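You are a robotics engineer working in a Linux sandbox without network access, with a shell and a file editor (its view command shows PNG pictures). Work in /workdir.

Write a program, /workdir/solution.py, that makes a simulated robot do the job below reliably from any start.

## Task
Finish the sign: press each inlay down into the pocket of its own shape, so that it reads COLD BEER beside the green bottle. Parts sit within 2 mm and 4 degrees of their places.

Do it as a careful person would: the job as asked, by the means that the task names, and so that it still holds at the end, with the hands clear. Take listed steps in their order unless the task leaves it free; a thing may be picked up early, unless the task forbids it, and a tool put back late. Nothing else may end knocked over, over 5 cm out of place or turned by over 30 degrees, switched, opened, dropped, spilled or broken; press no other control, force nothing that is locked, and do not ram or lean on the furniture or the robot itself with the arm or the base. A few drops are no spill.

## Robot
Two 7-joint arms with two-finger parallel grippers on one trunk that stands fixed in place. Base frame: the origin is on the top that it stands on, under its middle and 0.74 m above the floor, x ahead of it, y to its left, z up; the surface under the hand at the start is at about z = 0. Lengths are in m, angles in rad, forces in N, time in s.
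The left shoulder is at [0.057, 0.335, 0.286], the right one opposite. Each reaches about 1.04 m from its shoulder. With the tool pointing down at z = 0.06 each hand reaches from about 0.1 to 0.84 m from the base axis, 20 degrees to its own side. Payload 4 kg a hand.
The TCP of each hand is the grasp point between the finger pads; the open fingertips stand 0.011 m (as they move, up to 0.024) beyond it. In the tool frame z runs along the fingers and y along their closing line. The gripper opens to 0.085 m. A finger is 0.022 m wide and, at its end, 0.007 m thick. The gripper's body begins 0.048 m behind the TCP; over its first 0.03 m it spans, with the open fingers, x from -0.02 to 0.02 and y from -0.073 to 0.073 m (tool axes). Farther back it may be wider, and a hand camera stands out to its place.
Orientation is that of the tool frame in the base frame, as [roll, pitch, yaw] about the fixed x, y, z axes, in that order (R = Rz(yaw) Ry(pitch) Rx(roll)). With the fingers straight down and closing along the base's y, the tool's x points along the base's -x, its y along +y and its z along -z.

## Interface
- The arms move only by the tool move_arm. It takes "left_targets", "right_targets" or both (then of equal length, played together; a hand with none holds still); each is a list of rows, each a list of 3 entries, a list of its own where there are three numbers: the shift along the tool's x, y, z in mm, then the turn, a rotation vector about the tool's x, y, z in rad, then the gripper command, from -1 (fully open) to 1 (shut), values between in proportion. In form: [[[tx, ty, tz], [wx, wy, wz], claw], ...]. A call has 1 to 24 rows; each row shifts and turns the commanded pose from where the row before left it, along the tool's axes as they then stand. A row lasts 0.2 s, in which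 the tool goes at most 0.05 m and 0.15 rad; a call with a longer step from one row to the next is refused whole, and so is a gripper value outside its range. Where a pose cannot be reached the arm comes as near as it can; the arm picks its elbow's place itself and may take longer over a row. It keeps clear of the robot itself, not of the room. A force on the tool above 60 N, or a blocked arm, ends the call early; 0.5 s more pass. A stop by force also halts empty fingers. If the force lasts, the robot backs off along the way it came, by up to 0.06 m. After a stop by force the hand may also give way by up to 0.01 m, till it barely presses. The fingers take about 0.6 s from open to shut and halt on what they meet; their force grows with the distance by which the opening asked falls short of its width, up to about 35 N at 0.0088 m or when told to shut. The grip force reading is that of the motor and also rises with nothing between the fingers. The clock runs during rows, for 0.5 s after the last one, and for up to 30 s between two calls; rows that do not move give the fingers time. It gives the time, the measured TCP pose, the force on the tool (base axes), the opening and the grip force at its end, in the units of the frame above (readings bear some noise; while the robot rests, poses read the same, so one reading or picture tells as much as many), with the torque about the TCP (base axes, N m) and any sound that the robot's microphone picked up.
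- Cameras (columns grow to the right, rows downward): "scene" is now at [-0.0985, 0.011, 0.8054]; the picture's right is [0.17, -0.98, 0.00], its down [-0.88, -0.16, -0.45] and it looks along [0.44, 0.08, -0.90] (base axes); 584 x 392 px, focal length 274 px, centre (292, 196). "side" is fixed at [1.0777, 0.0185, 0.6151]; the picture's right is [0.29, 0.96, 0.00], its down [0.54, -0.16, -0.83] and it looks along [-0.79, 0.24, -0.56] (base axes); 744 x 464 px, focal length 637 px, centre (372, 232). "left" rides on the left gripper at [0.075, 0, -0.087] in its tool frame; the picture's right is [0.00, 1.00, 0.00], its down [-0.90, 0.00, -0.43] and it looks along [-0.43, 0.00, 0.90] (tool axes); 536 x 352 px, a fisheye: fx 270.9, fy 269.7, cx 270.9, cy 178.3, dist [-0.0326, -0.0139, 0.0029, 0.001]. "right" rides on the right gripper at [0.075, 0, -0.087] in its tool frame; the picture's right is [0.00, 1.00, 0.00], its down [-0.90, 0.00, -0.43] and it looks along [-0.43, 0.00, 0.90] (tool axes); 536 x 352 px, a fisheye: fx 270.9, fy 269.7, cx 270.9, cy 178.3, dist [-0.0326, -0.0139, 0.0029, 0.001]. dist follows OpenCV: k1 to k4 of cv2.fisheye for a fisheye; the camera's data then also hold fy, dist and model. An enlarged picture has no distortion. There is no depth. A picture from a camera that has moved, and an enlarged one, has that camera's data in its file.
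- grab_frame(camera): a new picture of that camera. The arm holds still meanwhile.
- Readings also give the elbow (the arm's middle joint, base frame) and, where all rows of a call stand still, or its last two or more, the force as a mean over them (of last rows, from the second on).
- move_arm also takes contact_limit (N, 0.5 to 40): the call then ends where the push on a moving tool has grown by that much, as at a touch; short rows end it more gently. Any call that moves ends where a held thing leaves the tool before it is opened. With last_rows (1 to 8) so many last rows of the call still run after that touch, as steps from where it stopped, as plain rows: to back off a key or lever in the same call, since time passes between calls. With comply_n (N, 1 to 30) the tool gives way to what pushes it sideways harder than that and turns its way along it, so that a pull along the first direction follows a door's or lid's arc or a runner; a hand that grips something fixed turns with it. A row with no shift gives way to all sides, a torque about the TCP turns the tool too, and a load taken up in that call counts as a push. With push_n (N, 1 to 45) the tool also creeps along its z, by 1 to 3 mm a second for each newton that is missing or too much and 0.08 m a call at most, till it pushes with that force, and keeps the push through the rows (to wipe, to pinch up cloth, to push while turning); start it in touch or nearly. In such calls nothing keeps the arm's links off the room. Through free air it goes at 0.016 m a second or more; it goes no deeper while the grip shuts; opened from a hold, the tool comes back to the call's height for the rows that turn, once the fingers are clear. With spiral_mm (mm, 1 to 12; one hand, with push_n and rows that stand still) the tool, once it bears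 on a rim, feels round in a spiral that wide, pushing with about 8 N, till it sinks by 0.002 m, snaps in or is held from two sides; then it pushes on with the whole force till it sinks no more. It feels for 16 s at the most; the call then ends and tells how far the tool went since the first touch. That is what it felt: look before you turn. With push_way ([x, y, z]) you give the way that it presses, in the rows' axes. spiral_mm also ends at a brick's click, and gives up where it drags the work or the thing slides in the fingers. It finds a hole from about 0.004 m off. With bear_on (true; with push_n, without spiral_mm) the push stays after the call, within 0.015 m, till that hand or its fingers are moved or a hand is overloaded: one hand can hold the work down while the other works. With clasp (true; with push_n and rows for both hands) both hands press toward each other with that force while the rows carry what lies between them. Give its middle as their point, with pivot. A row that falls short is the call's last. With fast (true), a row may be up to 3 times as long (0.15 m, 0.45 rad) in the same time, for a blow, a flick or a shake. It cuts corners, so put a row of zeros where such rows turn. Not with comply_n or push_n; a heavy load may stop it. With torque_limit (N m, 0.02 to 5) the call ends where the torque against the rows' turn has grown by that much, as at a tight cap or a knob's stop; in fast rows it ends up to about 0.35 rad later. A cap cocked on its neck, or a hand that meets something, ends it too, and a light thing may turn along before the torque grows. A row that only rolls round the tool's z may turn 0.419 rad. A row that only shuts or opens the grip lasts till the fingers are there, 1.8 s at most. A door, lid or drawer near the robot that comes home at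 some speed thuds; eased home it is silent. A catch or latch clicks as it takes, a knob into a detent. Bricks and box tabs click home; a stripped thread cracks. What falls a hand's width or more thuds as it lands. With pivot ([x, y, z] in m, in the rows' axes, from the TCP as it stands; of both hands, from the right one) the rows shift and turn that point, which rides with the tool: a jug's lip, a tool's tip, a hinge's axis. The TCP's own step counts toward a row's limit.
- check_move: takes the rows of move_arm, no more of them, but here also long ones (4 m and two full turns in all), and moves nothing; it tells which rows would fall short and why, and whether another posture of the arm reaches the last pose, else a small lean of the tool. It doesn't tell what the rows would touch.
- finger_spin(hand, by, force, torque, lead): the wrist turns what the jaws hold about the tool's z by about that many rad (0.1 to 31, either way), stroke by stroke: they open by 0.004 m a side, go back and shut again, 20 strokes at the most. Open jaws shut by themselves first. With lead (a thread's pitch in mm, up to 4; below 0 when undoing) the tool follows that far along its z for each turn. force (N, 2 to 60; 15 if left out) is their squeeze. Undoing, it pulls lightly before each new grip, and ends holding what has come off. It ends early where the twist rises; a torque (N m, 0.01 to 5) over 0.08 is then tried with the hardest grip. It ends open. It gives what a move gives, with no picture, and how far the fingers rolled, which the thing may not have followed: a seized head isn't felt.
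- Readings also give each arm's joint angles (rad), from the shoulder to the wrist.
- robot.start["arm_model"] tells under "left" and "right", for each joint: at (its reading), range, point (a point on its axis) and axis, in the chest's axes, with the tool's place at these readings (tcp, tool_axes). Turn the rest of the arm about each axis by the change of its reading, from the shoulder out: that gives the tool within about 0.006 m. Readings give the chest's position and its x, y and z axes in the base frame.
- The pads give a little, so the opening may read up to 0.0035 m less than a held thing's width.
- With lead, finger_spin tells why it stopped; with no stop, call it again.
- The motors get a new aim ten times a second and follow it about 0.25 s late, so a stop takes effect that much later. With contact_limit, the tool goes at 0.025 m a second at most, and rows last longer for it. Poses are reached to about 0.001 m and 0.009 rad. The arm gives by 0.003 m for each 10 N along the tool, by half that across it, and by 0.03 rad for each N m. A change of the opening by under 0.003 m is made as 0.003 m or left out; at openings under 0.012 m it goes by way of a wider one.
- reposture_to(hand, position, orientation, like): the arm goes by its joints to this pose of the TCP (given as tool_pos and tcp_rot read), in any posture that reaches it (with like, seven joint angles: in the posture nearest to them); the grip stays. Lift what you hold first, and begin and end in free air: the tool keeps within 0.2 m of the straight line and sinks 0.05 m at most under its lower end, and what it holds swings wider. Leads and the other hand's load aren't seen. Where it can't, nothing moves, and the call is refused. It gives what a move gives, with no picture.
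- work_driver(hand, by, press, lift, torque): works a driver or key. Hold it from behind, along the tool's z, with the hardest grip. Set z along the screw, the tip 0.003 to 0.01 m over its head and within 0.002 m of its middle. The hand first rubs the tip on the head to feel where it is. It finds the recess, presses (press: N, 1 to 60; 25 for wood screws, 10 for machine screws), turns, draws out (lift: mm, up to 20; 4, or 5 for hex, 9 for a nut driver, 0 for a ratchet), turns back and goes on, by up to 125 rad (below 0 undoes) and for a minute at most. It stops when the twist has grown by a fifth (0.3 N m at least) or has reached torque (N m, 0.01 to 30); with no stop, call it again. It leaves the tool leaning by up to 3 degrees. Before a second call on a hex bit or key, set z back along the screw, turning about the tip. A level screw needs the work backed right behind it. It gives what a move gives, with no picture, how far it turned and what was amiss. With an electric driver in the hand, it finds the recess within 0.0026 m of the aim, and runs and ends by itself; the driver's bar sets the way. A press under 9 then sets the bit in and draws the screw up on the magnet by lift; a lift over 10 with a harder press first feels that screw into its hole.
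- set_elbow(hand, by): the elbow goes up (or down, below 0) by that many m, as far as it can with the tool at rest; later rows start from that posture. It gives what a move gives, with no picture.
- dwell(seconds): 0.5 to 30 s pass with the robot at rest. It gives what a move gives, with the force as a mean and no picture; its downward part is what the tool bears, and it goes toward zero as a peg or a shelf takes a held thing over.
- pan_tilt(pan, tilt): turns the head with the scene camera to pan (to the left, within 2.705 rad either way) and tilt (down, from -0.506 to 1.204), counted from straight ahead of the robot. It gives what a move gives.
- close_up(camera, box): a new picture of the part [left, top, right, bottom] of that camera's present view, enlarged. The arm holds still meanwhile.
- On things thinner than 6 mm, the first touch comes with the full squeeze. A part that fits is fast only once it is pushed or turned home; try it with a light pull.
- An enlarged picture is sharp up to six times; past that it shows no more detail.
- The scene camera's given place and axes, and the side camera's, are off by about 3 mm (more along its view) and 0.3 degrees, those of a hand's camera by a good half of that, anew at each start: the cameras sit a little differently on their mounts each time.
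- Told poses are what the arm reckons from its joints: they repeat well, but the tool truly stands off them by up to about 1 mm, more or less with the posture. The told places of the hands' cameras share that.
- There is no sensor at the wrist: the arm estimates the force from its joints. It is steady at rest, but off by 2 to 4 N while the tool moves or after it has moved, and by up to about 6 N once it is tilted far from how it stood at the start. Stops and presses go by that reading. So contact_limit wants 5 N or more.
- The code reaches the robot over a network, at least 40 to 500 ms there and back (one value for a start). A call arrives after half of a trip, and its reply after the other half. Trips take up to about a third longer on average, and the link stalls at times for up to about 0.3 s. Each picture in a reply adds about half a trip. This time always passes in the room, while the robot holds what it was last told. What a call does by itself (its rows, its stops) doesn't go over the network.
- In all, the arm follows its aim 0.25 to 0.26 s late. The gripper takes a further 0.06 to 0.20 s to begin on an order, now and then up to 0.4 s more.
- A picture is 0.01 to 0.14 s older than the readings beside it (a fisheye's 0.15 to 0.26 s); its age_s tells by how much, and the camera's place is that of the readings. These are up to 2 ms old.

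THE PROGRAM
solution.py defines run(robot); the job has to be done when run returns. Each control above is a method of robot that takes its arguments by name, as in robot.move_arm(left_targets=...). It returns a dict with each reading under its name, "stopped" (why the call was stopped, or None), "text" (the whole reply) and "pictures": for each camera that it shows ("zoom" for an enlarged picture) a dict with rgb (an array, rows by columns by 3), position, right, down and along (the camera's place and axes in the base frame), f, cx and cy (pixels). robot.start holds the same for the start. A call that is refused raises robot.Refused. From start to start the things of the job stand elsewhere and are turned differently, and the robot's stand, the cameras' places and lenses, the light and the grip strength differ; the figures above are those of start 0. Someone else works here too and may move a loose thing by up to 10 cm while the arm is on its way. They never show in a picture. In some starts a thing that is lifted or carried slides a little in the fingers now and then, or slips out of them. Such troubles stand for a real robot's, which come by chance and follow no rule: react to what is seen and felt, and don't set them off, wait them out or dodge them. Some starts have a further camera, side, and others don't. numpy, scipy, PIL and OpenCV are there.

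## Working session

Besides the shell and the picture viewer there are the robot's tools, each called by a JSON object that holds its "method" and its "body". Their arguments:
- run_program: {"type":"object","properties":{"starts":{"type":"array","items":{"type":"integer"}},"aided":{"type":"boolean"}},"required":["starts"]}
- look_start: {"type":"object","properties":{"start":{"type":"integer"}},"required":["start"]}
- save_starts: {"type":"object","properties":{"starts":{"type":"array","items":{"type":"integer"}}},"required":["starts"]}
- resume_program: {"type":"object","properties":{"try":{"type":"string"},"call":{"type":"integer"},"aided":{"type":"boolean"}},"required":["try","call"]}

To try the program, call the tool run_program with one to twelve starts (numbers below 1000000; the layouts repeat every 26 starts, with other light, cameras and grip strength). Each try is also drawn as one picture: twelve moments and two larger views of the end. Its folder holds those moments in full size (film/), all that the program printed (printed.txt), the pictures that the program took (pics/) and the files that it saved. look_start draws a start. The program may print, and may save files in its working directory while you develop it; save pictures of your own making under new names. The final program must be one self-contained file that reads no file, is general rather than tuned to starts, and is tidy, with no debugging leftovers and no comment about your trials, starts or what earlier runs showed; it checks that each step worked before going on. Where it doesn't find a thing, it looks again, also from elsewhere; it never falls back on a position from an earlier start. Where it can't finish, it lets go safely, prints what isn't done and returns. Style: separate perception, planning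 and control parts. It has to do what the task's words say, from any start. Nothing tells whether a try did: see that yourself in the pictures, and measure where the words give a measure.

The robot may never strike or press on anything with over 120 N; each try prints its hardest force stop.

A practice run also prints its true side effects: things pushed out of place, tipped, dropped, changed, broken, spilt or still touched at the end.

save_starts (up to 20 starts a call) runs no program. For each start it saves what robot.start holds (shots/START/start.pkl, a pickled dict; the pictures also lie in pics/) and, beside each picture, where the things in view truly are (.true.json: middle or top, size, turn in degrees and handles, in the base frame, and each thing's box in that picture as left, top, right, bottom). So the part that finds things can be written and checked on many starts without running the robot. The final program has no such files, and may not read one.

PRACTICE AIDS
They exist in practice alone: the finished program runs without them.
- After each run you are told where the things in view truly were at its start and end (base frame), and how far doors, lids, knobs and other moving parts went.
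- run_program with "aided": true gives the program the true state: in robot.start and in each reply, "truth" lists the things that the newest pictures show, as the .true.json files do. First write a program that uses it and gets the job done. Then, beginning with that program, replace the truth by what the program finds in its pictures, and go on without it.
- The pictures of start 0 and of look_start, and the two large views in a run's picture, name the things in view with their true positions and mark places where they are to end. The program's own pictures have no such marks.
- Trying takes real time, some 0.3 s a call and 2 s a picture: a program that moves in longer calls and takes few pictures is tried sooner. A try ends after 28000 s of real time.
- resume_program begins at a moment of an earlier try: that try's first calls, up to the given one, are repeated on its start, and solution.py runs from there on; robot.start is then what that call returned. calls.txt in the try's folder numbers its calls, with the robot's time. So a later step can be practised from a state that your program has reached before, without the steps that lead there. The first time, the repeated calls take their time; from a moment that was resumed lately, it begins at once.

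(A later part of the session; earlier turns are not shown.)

```bash
cd /workdir; ls; ls runs dev; cat dev/mk.sh; wc -l dev/main.py
```

```text
dev
m0.png
m1.png
m2.png
pics
runs
shots
solution.py
start0
dev:
ba.pkl
ba.py
base.py
core.py
det.py
exp1.py
geo0.py
main.py
mk.sh
src
t1.py
t2.py
t3.py
t4.py
t5.py
t6.py
t7.py
tail.py
v1.py
v2.py
v3.py
v4.py
view.py

runs:
002_start0
003_start0
004_start0
005_start0
006_start0
007_start1
007_start10
007_start11
007_start12
007_start2
007_start3
007_start4
007_start5
007_start6
007_start7
007_start8
007_start9
008_start1
009_start2
#!/bin/bash
cd /workdir; cat dev/main.py dev/tail.py > solution.py; python3 -c "import solution"
1019 dev/main.py
```

```bash
cd /workdir; sed -n 1,470p dev/main.py
```

```text
"""Finishes the COLD BEER sign: finds each inlay, carries it over and presses it into its pocket.

Poses are 4 x 4 matrices in the base frame, lengths are in m and angles in rad. The frame of an
inlay, of a pocket and of the board lies in the middle of its top face, with y up the lettering.
"""
from collections import Counter, namedtuple
from itertools import product

import cv2
import numpy as np
from numpy.linalg import inv, norm
from scipy import fft
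from scipy.ndimage import map_coordinates
from scipy.optimize import least_squares
from scipy.spatial.transform import Rotation

MM = 0.001


class Setback(Exception):
    """A step did not have the result that it should have."""


# ======================================== Geometry ========================================

def frame(position=(0, 0, 0), turn=(0, 0, 0)):
    pose = np.eye(4)
    pose[:3, :3] = Rotation.from_rotvec(turn).as_matrix()
    pose[:3, 3] = position
    return pose


def flat(x=0.0, y=0.0, z=0.0, yaw=0.0):
    cos, sin = np.cos(yaw), np.sin(yaw)
    return np.array([[cos, -sin, 0, x], [sin, cos, 0, y], [0, 0, 1, z], [0, 0, 0, 1]])


def raised(pose, height):
    return flat(z=height) @ pose


def apply(pose, points):
    return np.asarray(points) @ pose[:3, :3].T + pose[:3, 3]


def twist(pose):
    return np.r_[pose[:3, 3], Rotation.from_matrix(pose[:3, :3]).as_rotvec()]


def near(pose, other, distance, angle):
    offset = twist(inv(pose) @ other)
    return norm(offset[:3]) < distance and norm(offset[3:]) < angle


def yaw_of(pose):
    return np.arctan2(pose[1, 0] - pose[0, 1], pose[0, 0] + pose[1, 1])


def tilt_of(pose):
    return np.arccos(min(pose[2, 2], 1.0))


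def level(pose):
    return flat(*pose[:3, 3], yaw_of(pose))


def with_z(points, z):
    return np.c_[points, np.broadcast_to(z, len(points))]


def square(centre, half):
    return np.array([centre[:3] + np.array([x, y, 0]) * half for x, y in product((-1, 0, 1), repeat=2)])


def sample_rings(rings):
    """Points 1 mm apart on closed polygons, without the corners, and their outward normals."""
    points, normals = [], []
    for ring in rings:
        for a, b in zip(ring, np.roll(ring, -1, axis=0)):
            length = norm(b - a)
            along = (b - a) / length
            count = max(0, int(length / MM - 1.4))
            points += [(a + b) / 2 + (i - (count - 1) / 2) * MM * along for i in range(count)]
            normals += [(along[1], -along[0])] * count
    return np.array(points), np.array(normals)


# ======================================== The parts ========================================

THICKNESS = 18 * MM
SEATED_TOP = 12 * MM
POCKET_FLOOR = 5 * MM
LEAD_IN = 0.5 * MM

# Outer ring first, then the holes; in mm from the lower left corner.
OUTLINES = {
    "C": [[(9, 0), (29, 0), (38, 9), (38, 17), (27, 17), (27, 14), (24, 11), (14, 11), (11, 14), (11, 34),
           (14, 37), (24, 37), (27, 34), (27, 31), (38, 31), (38, 39), (29, 48), (9, 48), (0, 39), (0, 9)]],
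    "O": [[(9, 0), (29, 0), (38, 9), (38, 39), (29, 48), (9, 48), (0, 39), (0, 9)],
          [(14, 11), (11, 14), (11, 34), (14, 37), (24, 37), (27, 34), (27, 14), (24, 11)]],
    "L": [[(0, 0), (38, 0), (38, 12), (12, 12), (12, 48), (0, 48)]],
    "D": [[(0, 0), (27, 0), (38, 11), (38, 37), (27, 48), (0, 48)],
          [(11, 11), (11, 37), (23, 37), (27, 33), (27, 15), (23, 11)]],
    "B": [[(0, 0), (31, 0), (38, 7), (38, 18), (32, 24), (38, 30), (38, 41), (31, 48), (0, 48)],
          [(11, 10), (11, 19), (26, 19), (26, 10)], [(11, 29), (11, 38), (26, 38), (26, 29)]],
    "E": [[(0, 0), (38, 0), (38, 10.5), (11, 10.5), (11, 19), (31, 19), (31, 29), (11, 29), (11, 37.5),
           (38, 37.5), (38, 48), (0, 48)]],
    "R": [[(0, 0), (11, 0), (11, 18), (18, 18), (26, 0), (38, 0), (29.5, 20.5), (38, 30), (38, 41), (31, 48),
           (0, 48)], [(11, 28), (11, 38), (26, 38), (26, 28)]],
    "bottle": [[(3, 0), (31, 0), (34, 3), (34, 67), (23.5, 86), (23, 112), (24.5, 113), (24.5, 120),
                (9.5, 120), (9.5, 113), (11, 112), (10.5, 86), (0, 67), (0, 3)]],
}
BEVELLED = ("C", "O", "L", "D", "E")

# Where flat sides face each other, best first: middle (x, y), closing axis and width, in mm.
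HOLDS = {
    "C": [(19, 24, "y", 48), (19, 24, "x", 38)],
    "O": [(19, 24, "y", 48), (19, 24, "x", 38)],
    "L": [(8, 24, "y", 48), (19, 8, "x", 38), (6, 28, "x", 12)],
    "D": [(16, 24, "y", 48), (19, 24, "x", 38)],
    "B": [(17, 24, "y", 48), (19, 24, "x", 38)],
    "E": [(19, 24, "y", 48), (19, 8, "x", 38), (19, 40, "x", 38)],
    "R": [(19, 24, "y", 48), (19, 33, "x", 38)],
    "bottle": [(17, 52, "x", 34), (17, 22, "x", 34), (17, 99, "x", 12.5)],
}


class Shape:
    """A flat part: an outline, THICKNESS deep."""
    CELL = 0.25 * MM

    def __init__(self, name, outline):
        self.name = name
        self.half = np.max(outline[0], axis=0) * MM / 2
        rings = [np.array(ring) * MM - self.half for ring in outline]
        self.points, self.normals = sample_rings(rings)
        self.rim_points, self.rim_normals = sample_rings(rings[:1])
        self.bevel = 0.5 * MM if name in BEVELLED else 0.0
        self.green = name == "bottle"
        self.tint = np.float32([-1, 1, 0] if self.green else [0, 0.4, 0.6])
        self.origin = -self.half - 30 * MM
        mask = np.zeros(np.int32(-2 * self.origin[::-1] / self.CELL) + 1, np.uint8)
        cv2.fillPoly(mask, [np.int32(np.round((ring - self.origin) / self.CELL * 16)) for ring in rings], 1, shift=4)
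        outside, inside = (cv2.distanceTransform(part, cv2.DIST_L2, 5) for part in (1 - mask, mask))
        self.field = (outside - inside) * self.CELL
        self.face = with_z(np.argwhere(self.field[::8, ::8].T < -1.5 * MM) * 8 * self.CELL + self.origin, 0)

    def distance(self, points):
        """Signed distance from the outline, seen from above."""
        cell = (points[..., :2] - self.origin) / self.CELL
        return map_coordinates(self.field, [cell[..., 1], cell[..., 0]], order=1, mode="nearest")

    def box(self, margin=0.0):
        return np.vstack([square([0, 0, z], np.r_[self.half + margin, 0]) for z in (0, -THICKNESS)])

    def hides(self, eye, points, margin):
        share = (np.linspace(-THICKNESS, 0, 7)[:, None] - points[:, 2]) / (eye[2] - points[:, 2])
        on_ray = points + share[..., None] * (eye - points)
        return ((self.distance(on_ray) < margin) & (share > 0)).any(axis=0)

    def edges(self, eye):
        """The outline of the top face where it shows from the eye, which is part way round a bevel."""
        facing = np.sum((eye[:2] - self.points) * self.normals, axis=1) / eye[2]
        angle = np.arctan(np.where(facing > 0, 1.0, -facing))
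        inset, drop = self.bevel * (1 - np.cos(angle)), self.bevel * (1 - np.sin(angle))
        return with_z(self.points - self.normals * inset[:, None], -drop), with_z(self.normals, 0)

    def pocket_edges(self, eye):
        """Where the light floor of this shape's pocket ends: at a wall's foot, or behind the near rim."""
        facing = np.sum((self.rim_points - eye[:2]) * self.rim_normals, axis=1) / eye[2]
        foot, rim = facing > 0, facing < -0.2
        points = self.rim_points + self.rim_normals * np.where(foot, -0.07 * MM, LEAD_IN)[:, None]
        points = with_z(points, np.where(foot, -POCKET_FLOOR, -0.2 * MM))
        return points[foot | rim], with_z(self.rim_normals, 0)[foot | rim]


Part = namedtuple("Part", "shape pose")

SHAPES = {name: Shape(name, outline) for name, outline in OUTLINES.items()}
BOARD = Shape("board", [[(0, 0), (284, 0), (284, 158), (0, 158)]])
BRACKET = Shape("bracket", [[(0, 0), (46, 0), (46, 46), (0, 46)]])
BRACKETS = [Part(BRACKET, flat(x * MM, y * MM, -10 * MM)) for x, y in product((-134, 134), (-71, 71))]
POCKETS = [Part(SHAPES[name], flat(x * MM, y * MM)) for name, x, y in [
    ("C", -104, 36), ("O", -52, 36), ("L", 0, 36), ("D", 52, 36),
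    ("B", -104, -36), ("E", -52, -36), ("E", 0, -36), ("R", 52, -36), ("bottle", 106, 0)]]
POCKET_TINT = np.float32([0, 1, 0])


class World:
    """What is known of the board and the inlays."""

    def __init__(self):
        self.board = None
        self.loose = []
        self.filled = set()

    def pocket(self, index):
        return self.board @ POCKETS[index].pose

    def seat(self, index):
        return raised(self.pocket(index), SEATED_TOP)

    def open_pockets(self):
        return [index for index in range(len(POCKETS)) if index not in self.filled]

    def seated(self):
        return [Part(POCKETS[index].shape, self.seat(index)) for index in self.filled]

    def fixed(self):
        brackets = [Part(shape, self.board @ pose) for shape, pose in BRACKETS]
        return [Part(BOARD, self.board)] + brackets + self.seated()

    def missing(self):
        """Shapes that have more open pockets than known loose inlays."""
        wanted = Counter(POCKETS[index].shape for index in self.open_pockets())
        return list(wanted - Counter(inlay.shape for inlay in self.loose))

    def forget(self, place, radius=20 * MM):
        self.loose = [inlay for inlay in self.loose if norm(inlay.pose[:2, 3] - place[:2, 3]) > radius]

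    def note(self, inlay):
        self.forget(inlay.pose)
        self.loose.append(inlay)


# ======================================== The hand ========================================

FINGERS_DOWN = np.diag([-1.0, 1.0, -1.0, 1.0])
WRIST = flat(z=-0.3095)
CAMERA_MOUNT = frame((0.075, 0, -0.087), (0, -0.4451, 0)) @ flat(yaw=np.pi / 2)
FULL_GAP = 85 * MM
PAD_HALF_WIDTH = 11 * MM
FINGER_THICKNESS = 7.5 * MM


def fingertip(gap):
    """How far the fingertips stand beyond the TCP; they swing on links as they shut."""
    link, pivot = 57.15 * MM, 5 * MM
    return 11 * MM + np.sqrt(link ** 2 - (gap / 2 - pivot) ** 2) - np.sqrt(link ** 2 - (FULL_GAP / 2 - pivot) ** 2)


# ======================================== Perception ========================================

Fit = namedtuple("Fit", "pose support")


def camera_pose(data):
    pose = frame(data["position"])
    pose[:3, :3] = Rotation.from_matrix(np.c_[data["right"], data["down"], data["along"]]).as_matrix()
    return pose


class View:
    """What a camera at a pose can see; a hand's camera has the fingers in its way."""

    def __init__(self, lens, pose, tool=None, gap=0.0):
        self.lens, self.pose, self.tool, self.gap = lens, pose, tool, gap
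        self.eye = pose[:3, 3]
        self.size = np.array(lens["rgb"].shape[1::-1])

    def pixels(self, points):
        lens = self.lens
        x, y, z = np.moveaxis(apply(inv(self.pose), points), -1, 0)
        if lens.get("model") == "fisheye":
            radius = np.maximum(np.hypot(x, y), 1e-9)
            angle = np.arctan2(radius, z)
            scale = angle * np.polyval(np.r_[lens["dist"][::-1], 1], angle ** 2) / radius
        else:
            scale = 1 / np.maximum(z, 1e-3)
        column, row = lens["cx"] + lens["f"] * x * scale, lens["cy"] + lens.get("fy", lens["f"]) * y * scale
        return np.stack([column, row], axis=-1) - 0.5

    def inside(self, pixels, margin):
        return ((pixels > margin) & (pixels < self.size - 1 - margin)).all(axis=-1)

    def box_round(self, points):
        pixels = self.pixels(points)
        low = np.clip(np.floor(pixels.min(axis=0)), 0, self.size - 20)
        high = np.clip(np.ceil(pixels.max(axis=0)), low + 20, self.size)
        return [int(value) for value in (*low, *high)]

    def sees(self, points, blockers=(), margin=0.0):
        seen = self.inside(self.pixels(points), 4)
        for shape, pose in blockers:
            seen &= ~shape.hides(apply(inv(pose), self.eye), apply(inv(pose), points), 1.5 * MM + margin)
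        return seen if self.tool is None else seen & ~self.behind_hand(points)

    def behind_hand(self, points):
        eye, points = apply(inv(self.tool), self.eye), apply(inv(self.tool), points)
        x, y, z = np.moveaxis(points + np.linspace(0, 0.8, 33)[:, None, None] * (eye - points), -1, 0)
        outward, back = abs(y) - self.gap / 2, fingertip(self.gap) - z
        thickness = 9 * MM + 0.8 * np.maximum(back - 10 * MM, 0)
        finger = (abs(x) < 12.5 * MM) & (back > -MM) & (outward > -MM) & (outward < thickness)
        body = (abs(x) < 22 * MM) & (abs(y) < 75 * MM) & np.where(outward > -2 * MM, back > 45 * MM, z < -46 * MM)
        return (finger | body).any(axis=0)

    def at_height(self, pose, z):
        """The pose moved along the line of sight to that height."""
        ray = pose[:3, 3] - self.eye
        return flat(*(ray * (z - pose[2, 3]) / ray[2])) @ pose


class Picture(View):
    def __init__(self, data, correction, tool=None, gap=0.0):
        self.told = camera_pose(data)
        self.rgb = cv2.GaussianBlur(np.float32(data["rgb"]), (0, 0), 0.7)
        super().__init__(data, self.told @ correction, tool, gap)

    def colours(self, points):
        pixels = np.float32(self.pixels(points))[None]
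        return cv2.remap(self.rgb, pixels, None, cv2.INTER_LINEAR, borderMode=cv2.BORDER_REPLICATE)[0] + 1

    def slopes(self, tint, places):
        """Which way the picture brightens at a grid of places, as complex numbers of size up to 1."""
        pixels = np.float32(self.pixels(places))
        spacing = np.median(norm(np.diff(pixels, axis=1), axis=-1))
        image = cv2.GaussianBlur(self.rgb @ tint, (0, 0), spacing / 2)
        dy, dx = np.gradient(cv2.remap(image, pixels, None, cv2.INTER_LINEAR, borderMode=cv2.BORDER_REPLICATE))
        return np.complex64((dx + 1j * dy) / np.sqrt(dx ** 2 + dy ** 2 + 16) * self.inside(pixels, 1))

    def steps(self, tint, points, normals, reach):
        """For each edge point, the strongest bright-to-dark step within reach pixels across the edge."""
        start = self.pixels(points)
        along = self.pixels(points + np.cross([0, 0, 1], normals) * 1e-4) - start
        along /= norm(along, axis=1)[:, None]
        across = along[:, ::-1] * [1, -1]
        across *= np.sign(np.sum((self.pixels(points + normals * 1e-4) - start) * across, axis=1))[:, None]
        offsets = np.arange(-reach - 1, reach + 1.01, 0.5)
        at = start[:, None, None] + offsets[:, None, None] * across[:, None, None]
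        at = at + np.arange(-2, 3)[:, None] * along[:, None, None]
        profile = map_coordinates(self.rgb @ tint, [at[..., 1], at[..., 0]], order=1, mode="nearest").mean(axis=2)
        fall = profile[:, :-2] - profile[:, 2:]
        best = np.clip(fall.argmax(axis=1), 1, fall.shape[1] - 2)
        before, peak, after = (fall[np.arange(len(points)), best + i] for i in (-1, 0, 1))
        fine = np.clip((before - after) / np.minimum(before - 2 * peak + after, -1e-9), -2, 2) / 4
        clear = (peak > 1.5) & (peak >= before) & (peak >= after)
        return start + (offsets[best + 1] + fine)[:, None] * across, across, clear


def fit_edges(picture, edges, tint, guess, spread, reach, blockers=()):
    """Moves a model from the guess till its edges lie on those in the picture.

    spread is how far each of the six coordinates is expected to be off, reach how far an edge may be.
    The support is the share of the visible model edges that the picture bears out.
    """
    pose, prior = guess, np.diag(1 / np.array(spread, float) ** 2)
    nudges = [frame(nudge[:3], nudge[3:]) for nudge in np.eye(6) * 1e-6]
    for reach in np.geomspace(reach, 0.3 * MM, 5):
        local, normals = edges(apply(inv(pose), picture.eye))
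        seen = picture.sees(apply(pose, local), blockers, reach)
        if seen.sum() < 25:
            return Fit(pose, 0.0)
        local, normals = local[seen], normals[seen] @ pose[:3, :3].T
        pixel = np.median(apply(inv(picture.pose) @ pose, local)[:, 2]) / picture.lens["f"]
        found, across, clear = picture.steps(tint, apply(pose, local), normals, max(2, np.ceil(reach / pixel)))

        def misses(trial):
            return np.sum((picture.pixels(apply(trial, local)) - found) * across, axis=1) * pixel

        for tolerance in (0.6 * reach, 0.3 * reach, 0.2 * reach):
            miss = misses(pose)
            slope = np.array([misses(pose @ nudge) - miss for nudge in nudges]) / 1e-6
            weight = clear / ((1 + (miss / max(tolerance, pixel / 2)) ** 2) * max(0.25 * MM, reach / 2, pixel)) ** 2
            pull = slope @ (weight * miss) + prior @ twist(inv(guess) @ pose)
            step = -np.linalg.solve(slope * weight @ slope.T + prior, pull)
            pose = pose @ frame(step[:3], step[3:])
    return Fit(pose, np.mean(clear & (abs(misses(pose)) < max(0.35 * MM, pixel))))


def match_outline(slopes, points, normals, cell):
    """For each place of a slope map, how well an outline that is bright inside lies there, and at what yaw."""
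    points, normals = (vectors[:, 0] + 1j * vectors[:, 1] for vectors in (points / cell, normals))
    radius = int(abs(points).max()) + 1
    size = [fft.next_fast_len(length + radius) for length in slopes.shape]
    spectrum = fft.fft2(slopes, size)
    scores, yaws = np.zeros(slopes.shape), np.zeros(slopes.shape)
    for yaw in np.linspace(0, 2 * np.pi, 4 * radius, endpoint=False):
        turn = np.exp(1j * yaw)
        at = np.round(points * turn)
        stencil = np.zeros(size, np.complex64)
        np.add.at(stencil, (at.imag.astype(int), at.real.astype(int)), -normals * turn / len(points))
        score = fft.ifft2(spectrum * fft.fft2(stencil).conj()).real[:slopes.shape[0], :slopes.shape[1]]
        yaws[score > scores] = yaw
        scores = np.maximum(scores, score)
    return scores, yaws


def grid(half, cell):
    x, y = np.meshgrid(np.arange(-half, half, cell), np.arange(-half, half, cell))
    return np.dstack([x, y, np.zeros_like(x)])


def board_edges(eye):
    parts = [(pose, *shape.pocket_edges(apply(inv(pose), eye))) for shape, pose in POCKETS]
    return np.vstack([apply(pose, points) for pose, points, _ in parts]), np.vstack([part[2] for part in parts])


def find_board(picture, centre, half, spread):
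    """The dark board with its light pockets within half of the centre, or None."""
    cell = 3 * MM
    places = grid(half, cell) + centre
    points = np.vstack([BOARD.points] + [shape.rim_points + pose[:2, 3] for shape, pose in POCKETS])
    normals = np.vstack([-BOARD.normals] + [shape.rim_normals for shape, _ in POCKETS])
    scores, yaws = match_outline(picture.slopes(POCKET_TINT, places), points, normals, cell)
    peak = np.unravel_index(scores.argmax(), scores.shape)
    guesses = [flat(*places[peak], yaws[peak] + flip) for flip in (0, np.pi)]
    fits = [fit_edges(picture, board_edges, POCKET_TINT, guess, spread, 6 * MM) for guess in guesses]
    best = max(fits, key=lambda fit: fit.support)
    return best.pose if best.support > 0.65 else None


def solve_mount(sightings):
    """The board's pose and the error of a hand camera's mount, from (picture, board pose) pairs."""
    corners = BOARD.box()[:9]

    def unpack(x):
        return flat(x[0], x[1], THICKNESS, x[2]), frame(x[3:6], x[6:])

    def misses(x):
        board, mount = unpack(x)
        seen = [apply(picture.told @ mount @ inv(picture.pose) @ pose, corners) for picture, pose in sightings]
        return np.r_[np.ravel(seen - apply(board, corners)) / MM, x[3:6] / (3 * MM), x[6:] / 0.004]

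    first = sightings[0][1]
    return unpack(least_squares(misses, np.r_[first[:2, 3], yaw_of(first), np.zeros(6)], x_scale=MM).x)


def likeness(picture, shape, fit):
    """How much of the picture a fit explains by its edges and its even face; 0 for a wrong colour."""
    face = picture.colours(apply(fit.pose, shape.face))
    around = picture.colours(apply(fit.pose, with_z(shape.rim_points + shape.rim_normals * 6 * MM, 0)))
    colour = red, green, blue = np.median(face, axis=0)
    paler = blue / red > 1.22 * np.percentile(around[:, 2] / around[:, 0], 25)
    if not (green > 1.25 * red and green > 1.15 * blue if shape.green else paler and green < 1.1 * red):
        return 0.0
    even = np.mean(norm(face - colour, axis=1) < 0.15 * norm(colour))
    return len(shape.points) * (3 * fit.support - 1) + len(shape.face) * (4 * even - 2)


def find_inlays(picture, plane, half, cell, shapes=tuple(SHAPES.values())):
    """The inlays whose top lies in a plane, within half of its origin."""
    places = grid(half, cell)
    maps = {shape: match_outline(picture.slopes(shape.tint, apply(plane, places)), shape.points, shape.normals, cell)
            for shape in shapes}
    promise = np.max([(scores - 0.72) * len(shape.points) for shape, (scores, _) in maps.items()], axis=0)
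    found = []
    while promise.max() > 0:
        spot = norm(places - places[np.unravel_index(promise.argmax(), promise.shape)], axis=-1) < 5 * MM
        promise[spot] = 0
        top = max(scores[spot].max() for scores, _ in maps.values())
        readings = []
        for (shape, (scores, yaws)), flip in product(maps.items(), (0, np.pi)):
            best = scores[spot].argmax()
            if scores[spot][best] > top - 0.12:
                guess = plane @ flat(*places[spot][best], yaws[spot][best] + flip)
                spread = [5 * MM, 5 * MM, 2 * MM, 0.01, 0.01, 0.1]
                fit = fit_edges(picture, shape.edges, shape.tint, guess, spread, 3 * MM)
                readings.append((likeness(picture, shape, fit), Part(shape, fit.pose)))
        merit, inlay = max(readings, key=lambda reading: reading[0])
        if merit > 0:
            found.append(inlay)
            promise[inlay.shape.distance(apply(inv(inlay.pose) @ plane, places)) < 14 * MM] = 0
    return found


def fit_inlay(picture, shape, guess, spread, alternatives=()):
    """The inlay's pose near the guess, else near one of the alternatives; None if the picture doesn't show it."""
    best = fit_edges(picture, shape.edges, shape.tint, guess, spread, 3 * MM)
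    for other in alternatives:
        if best.support < 0.85:
```

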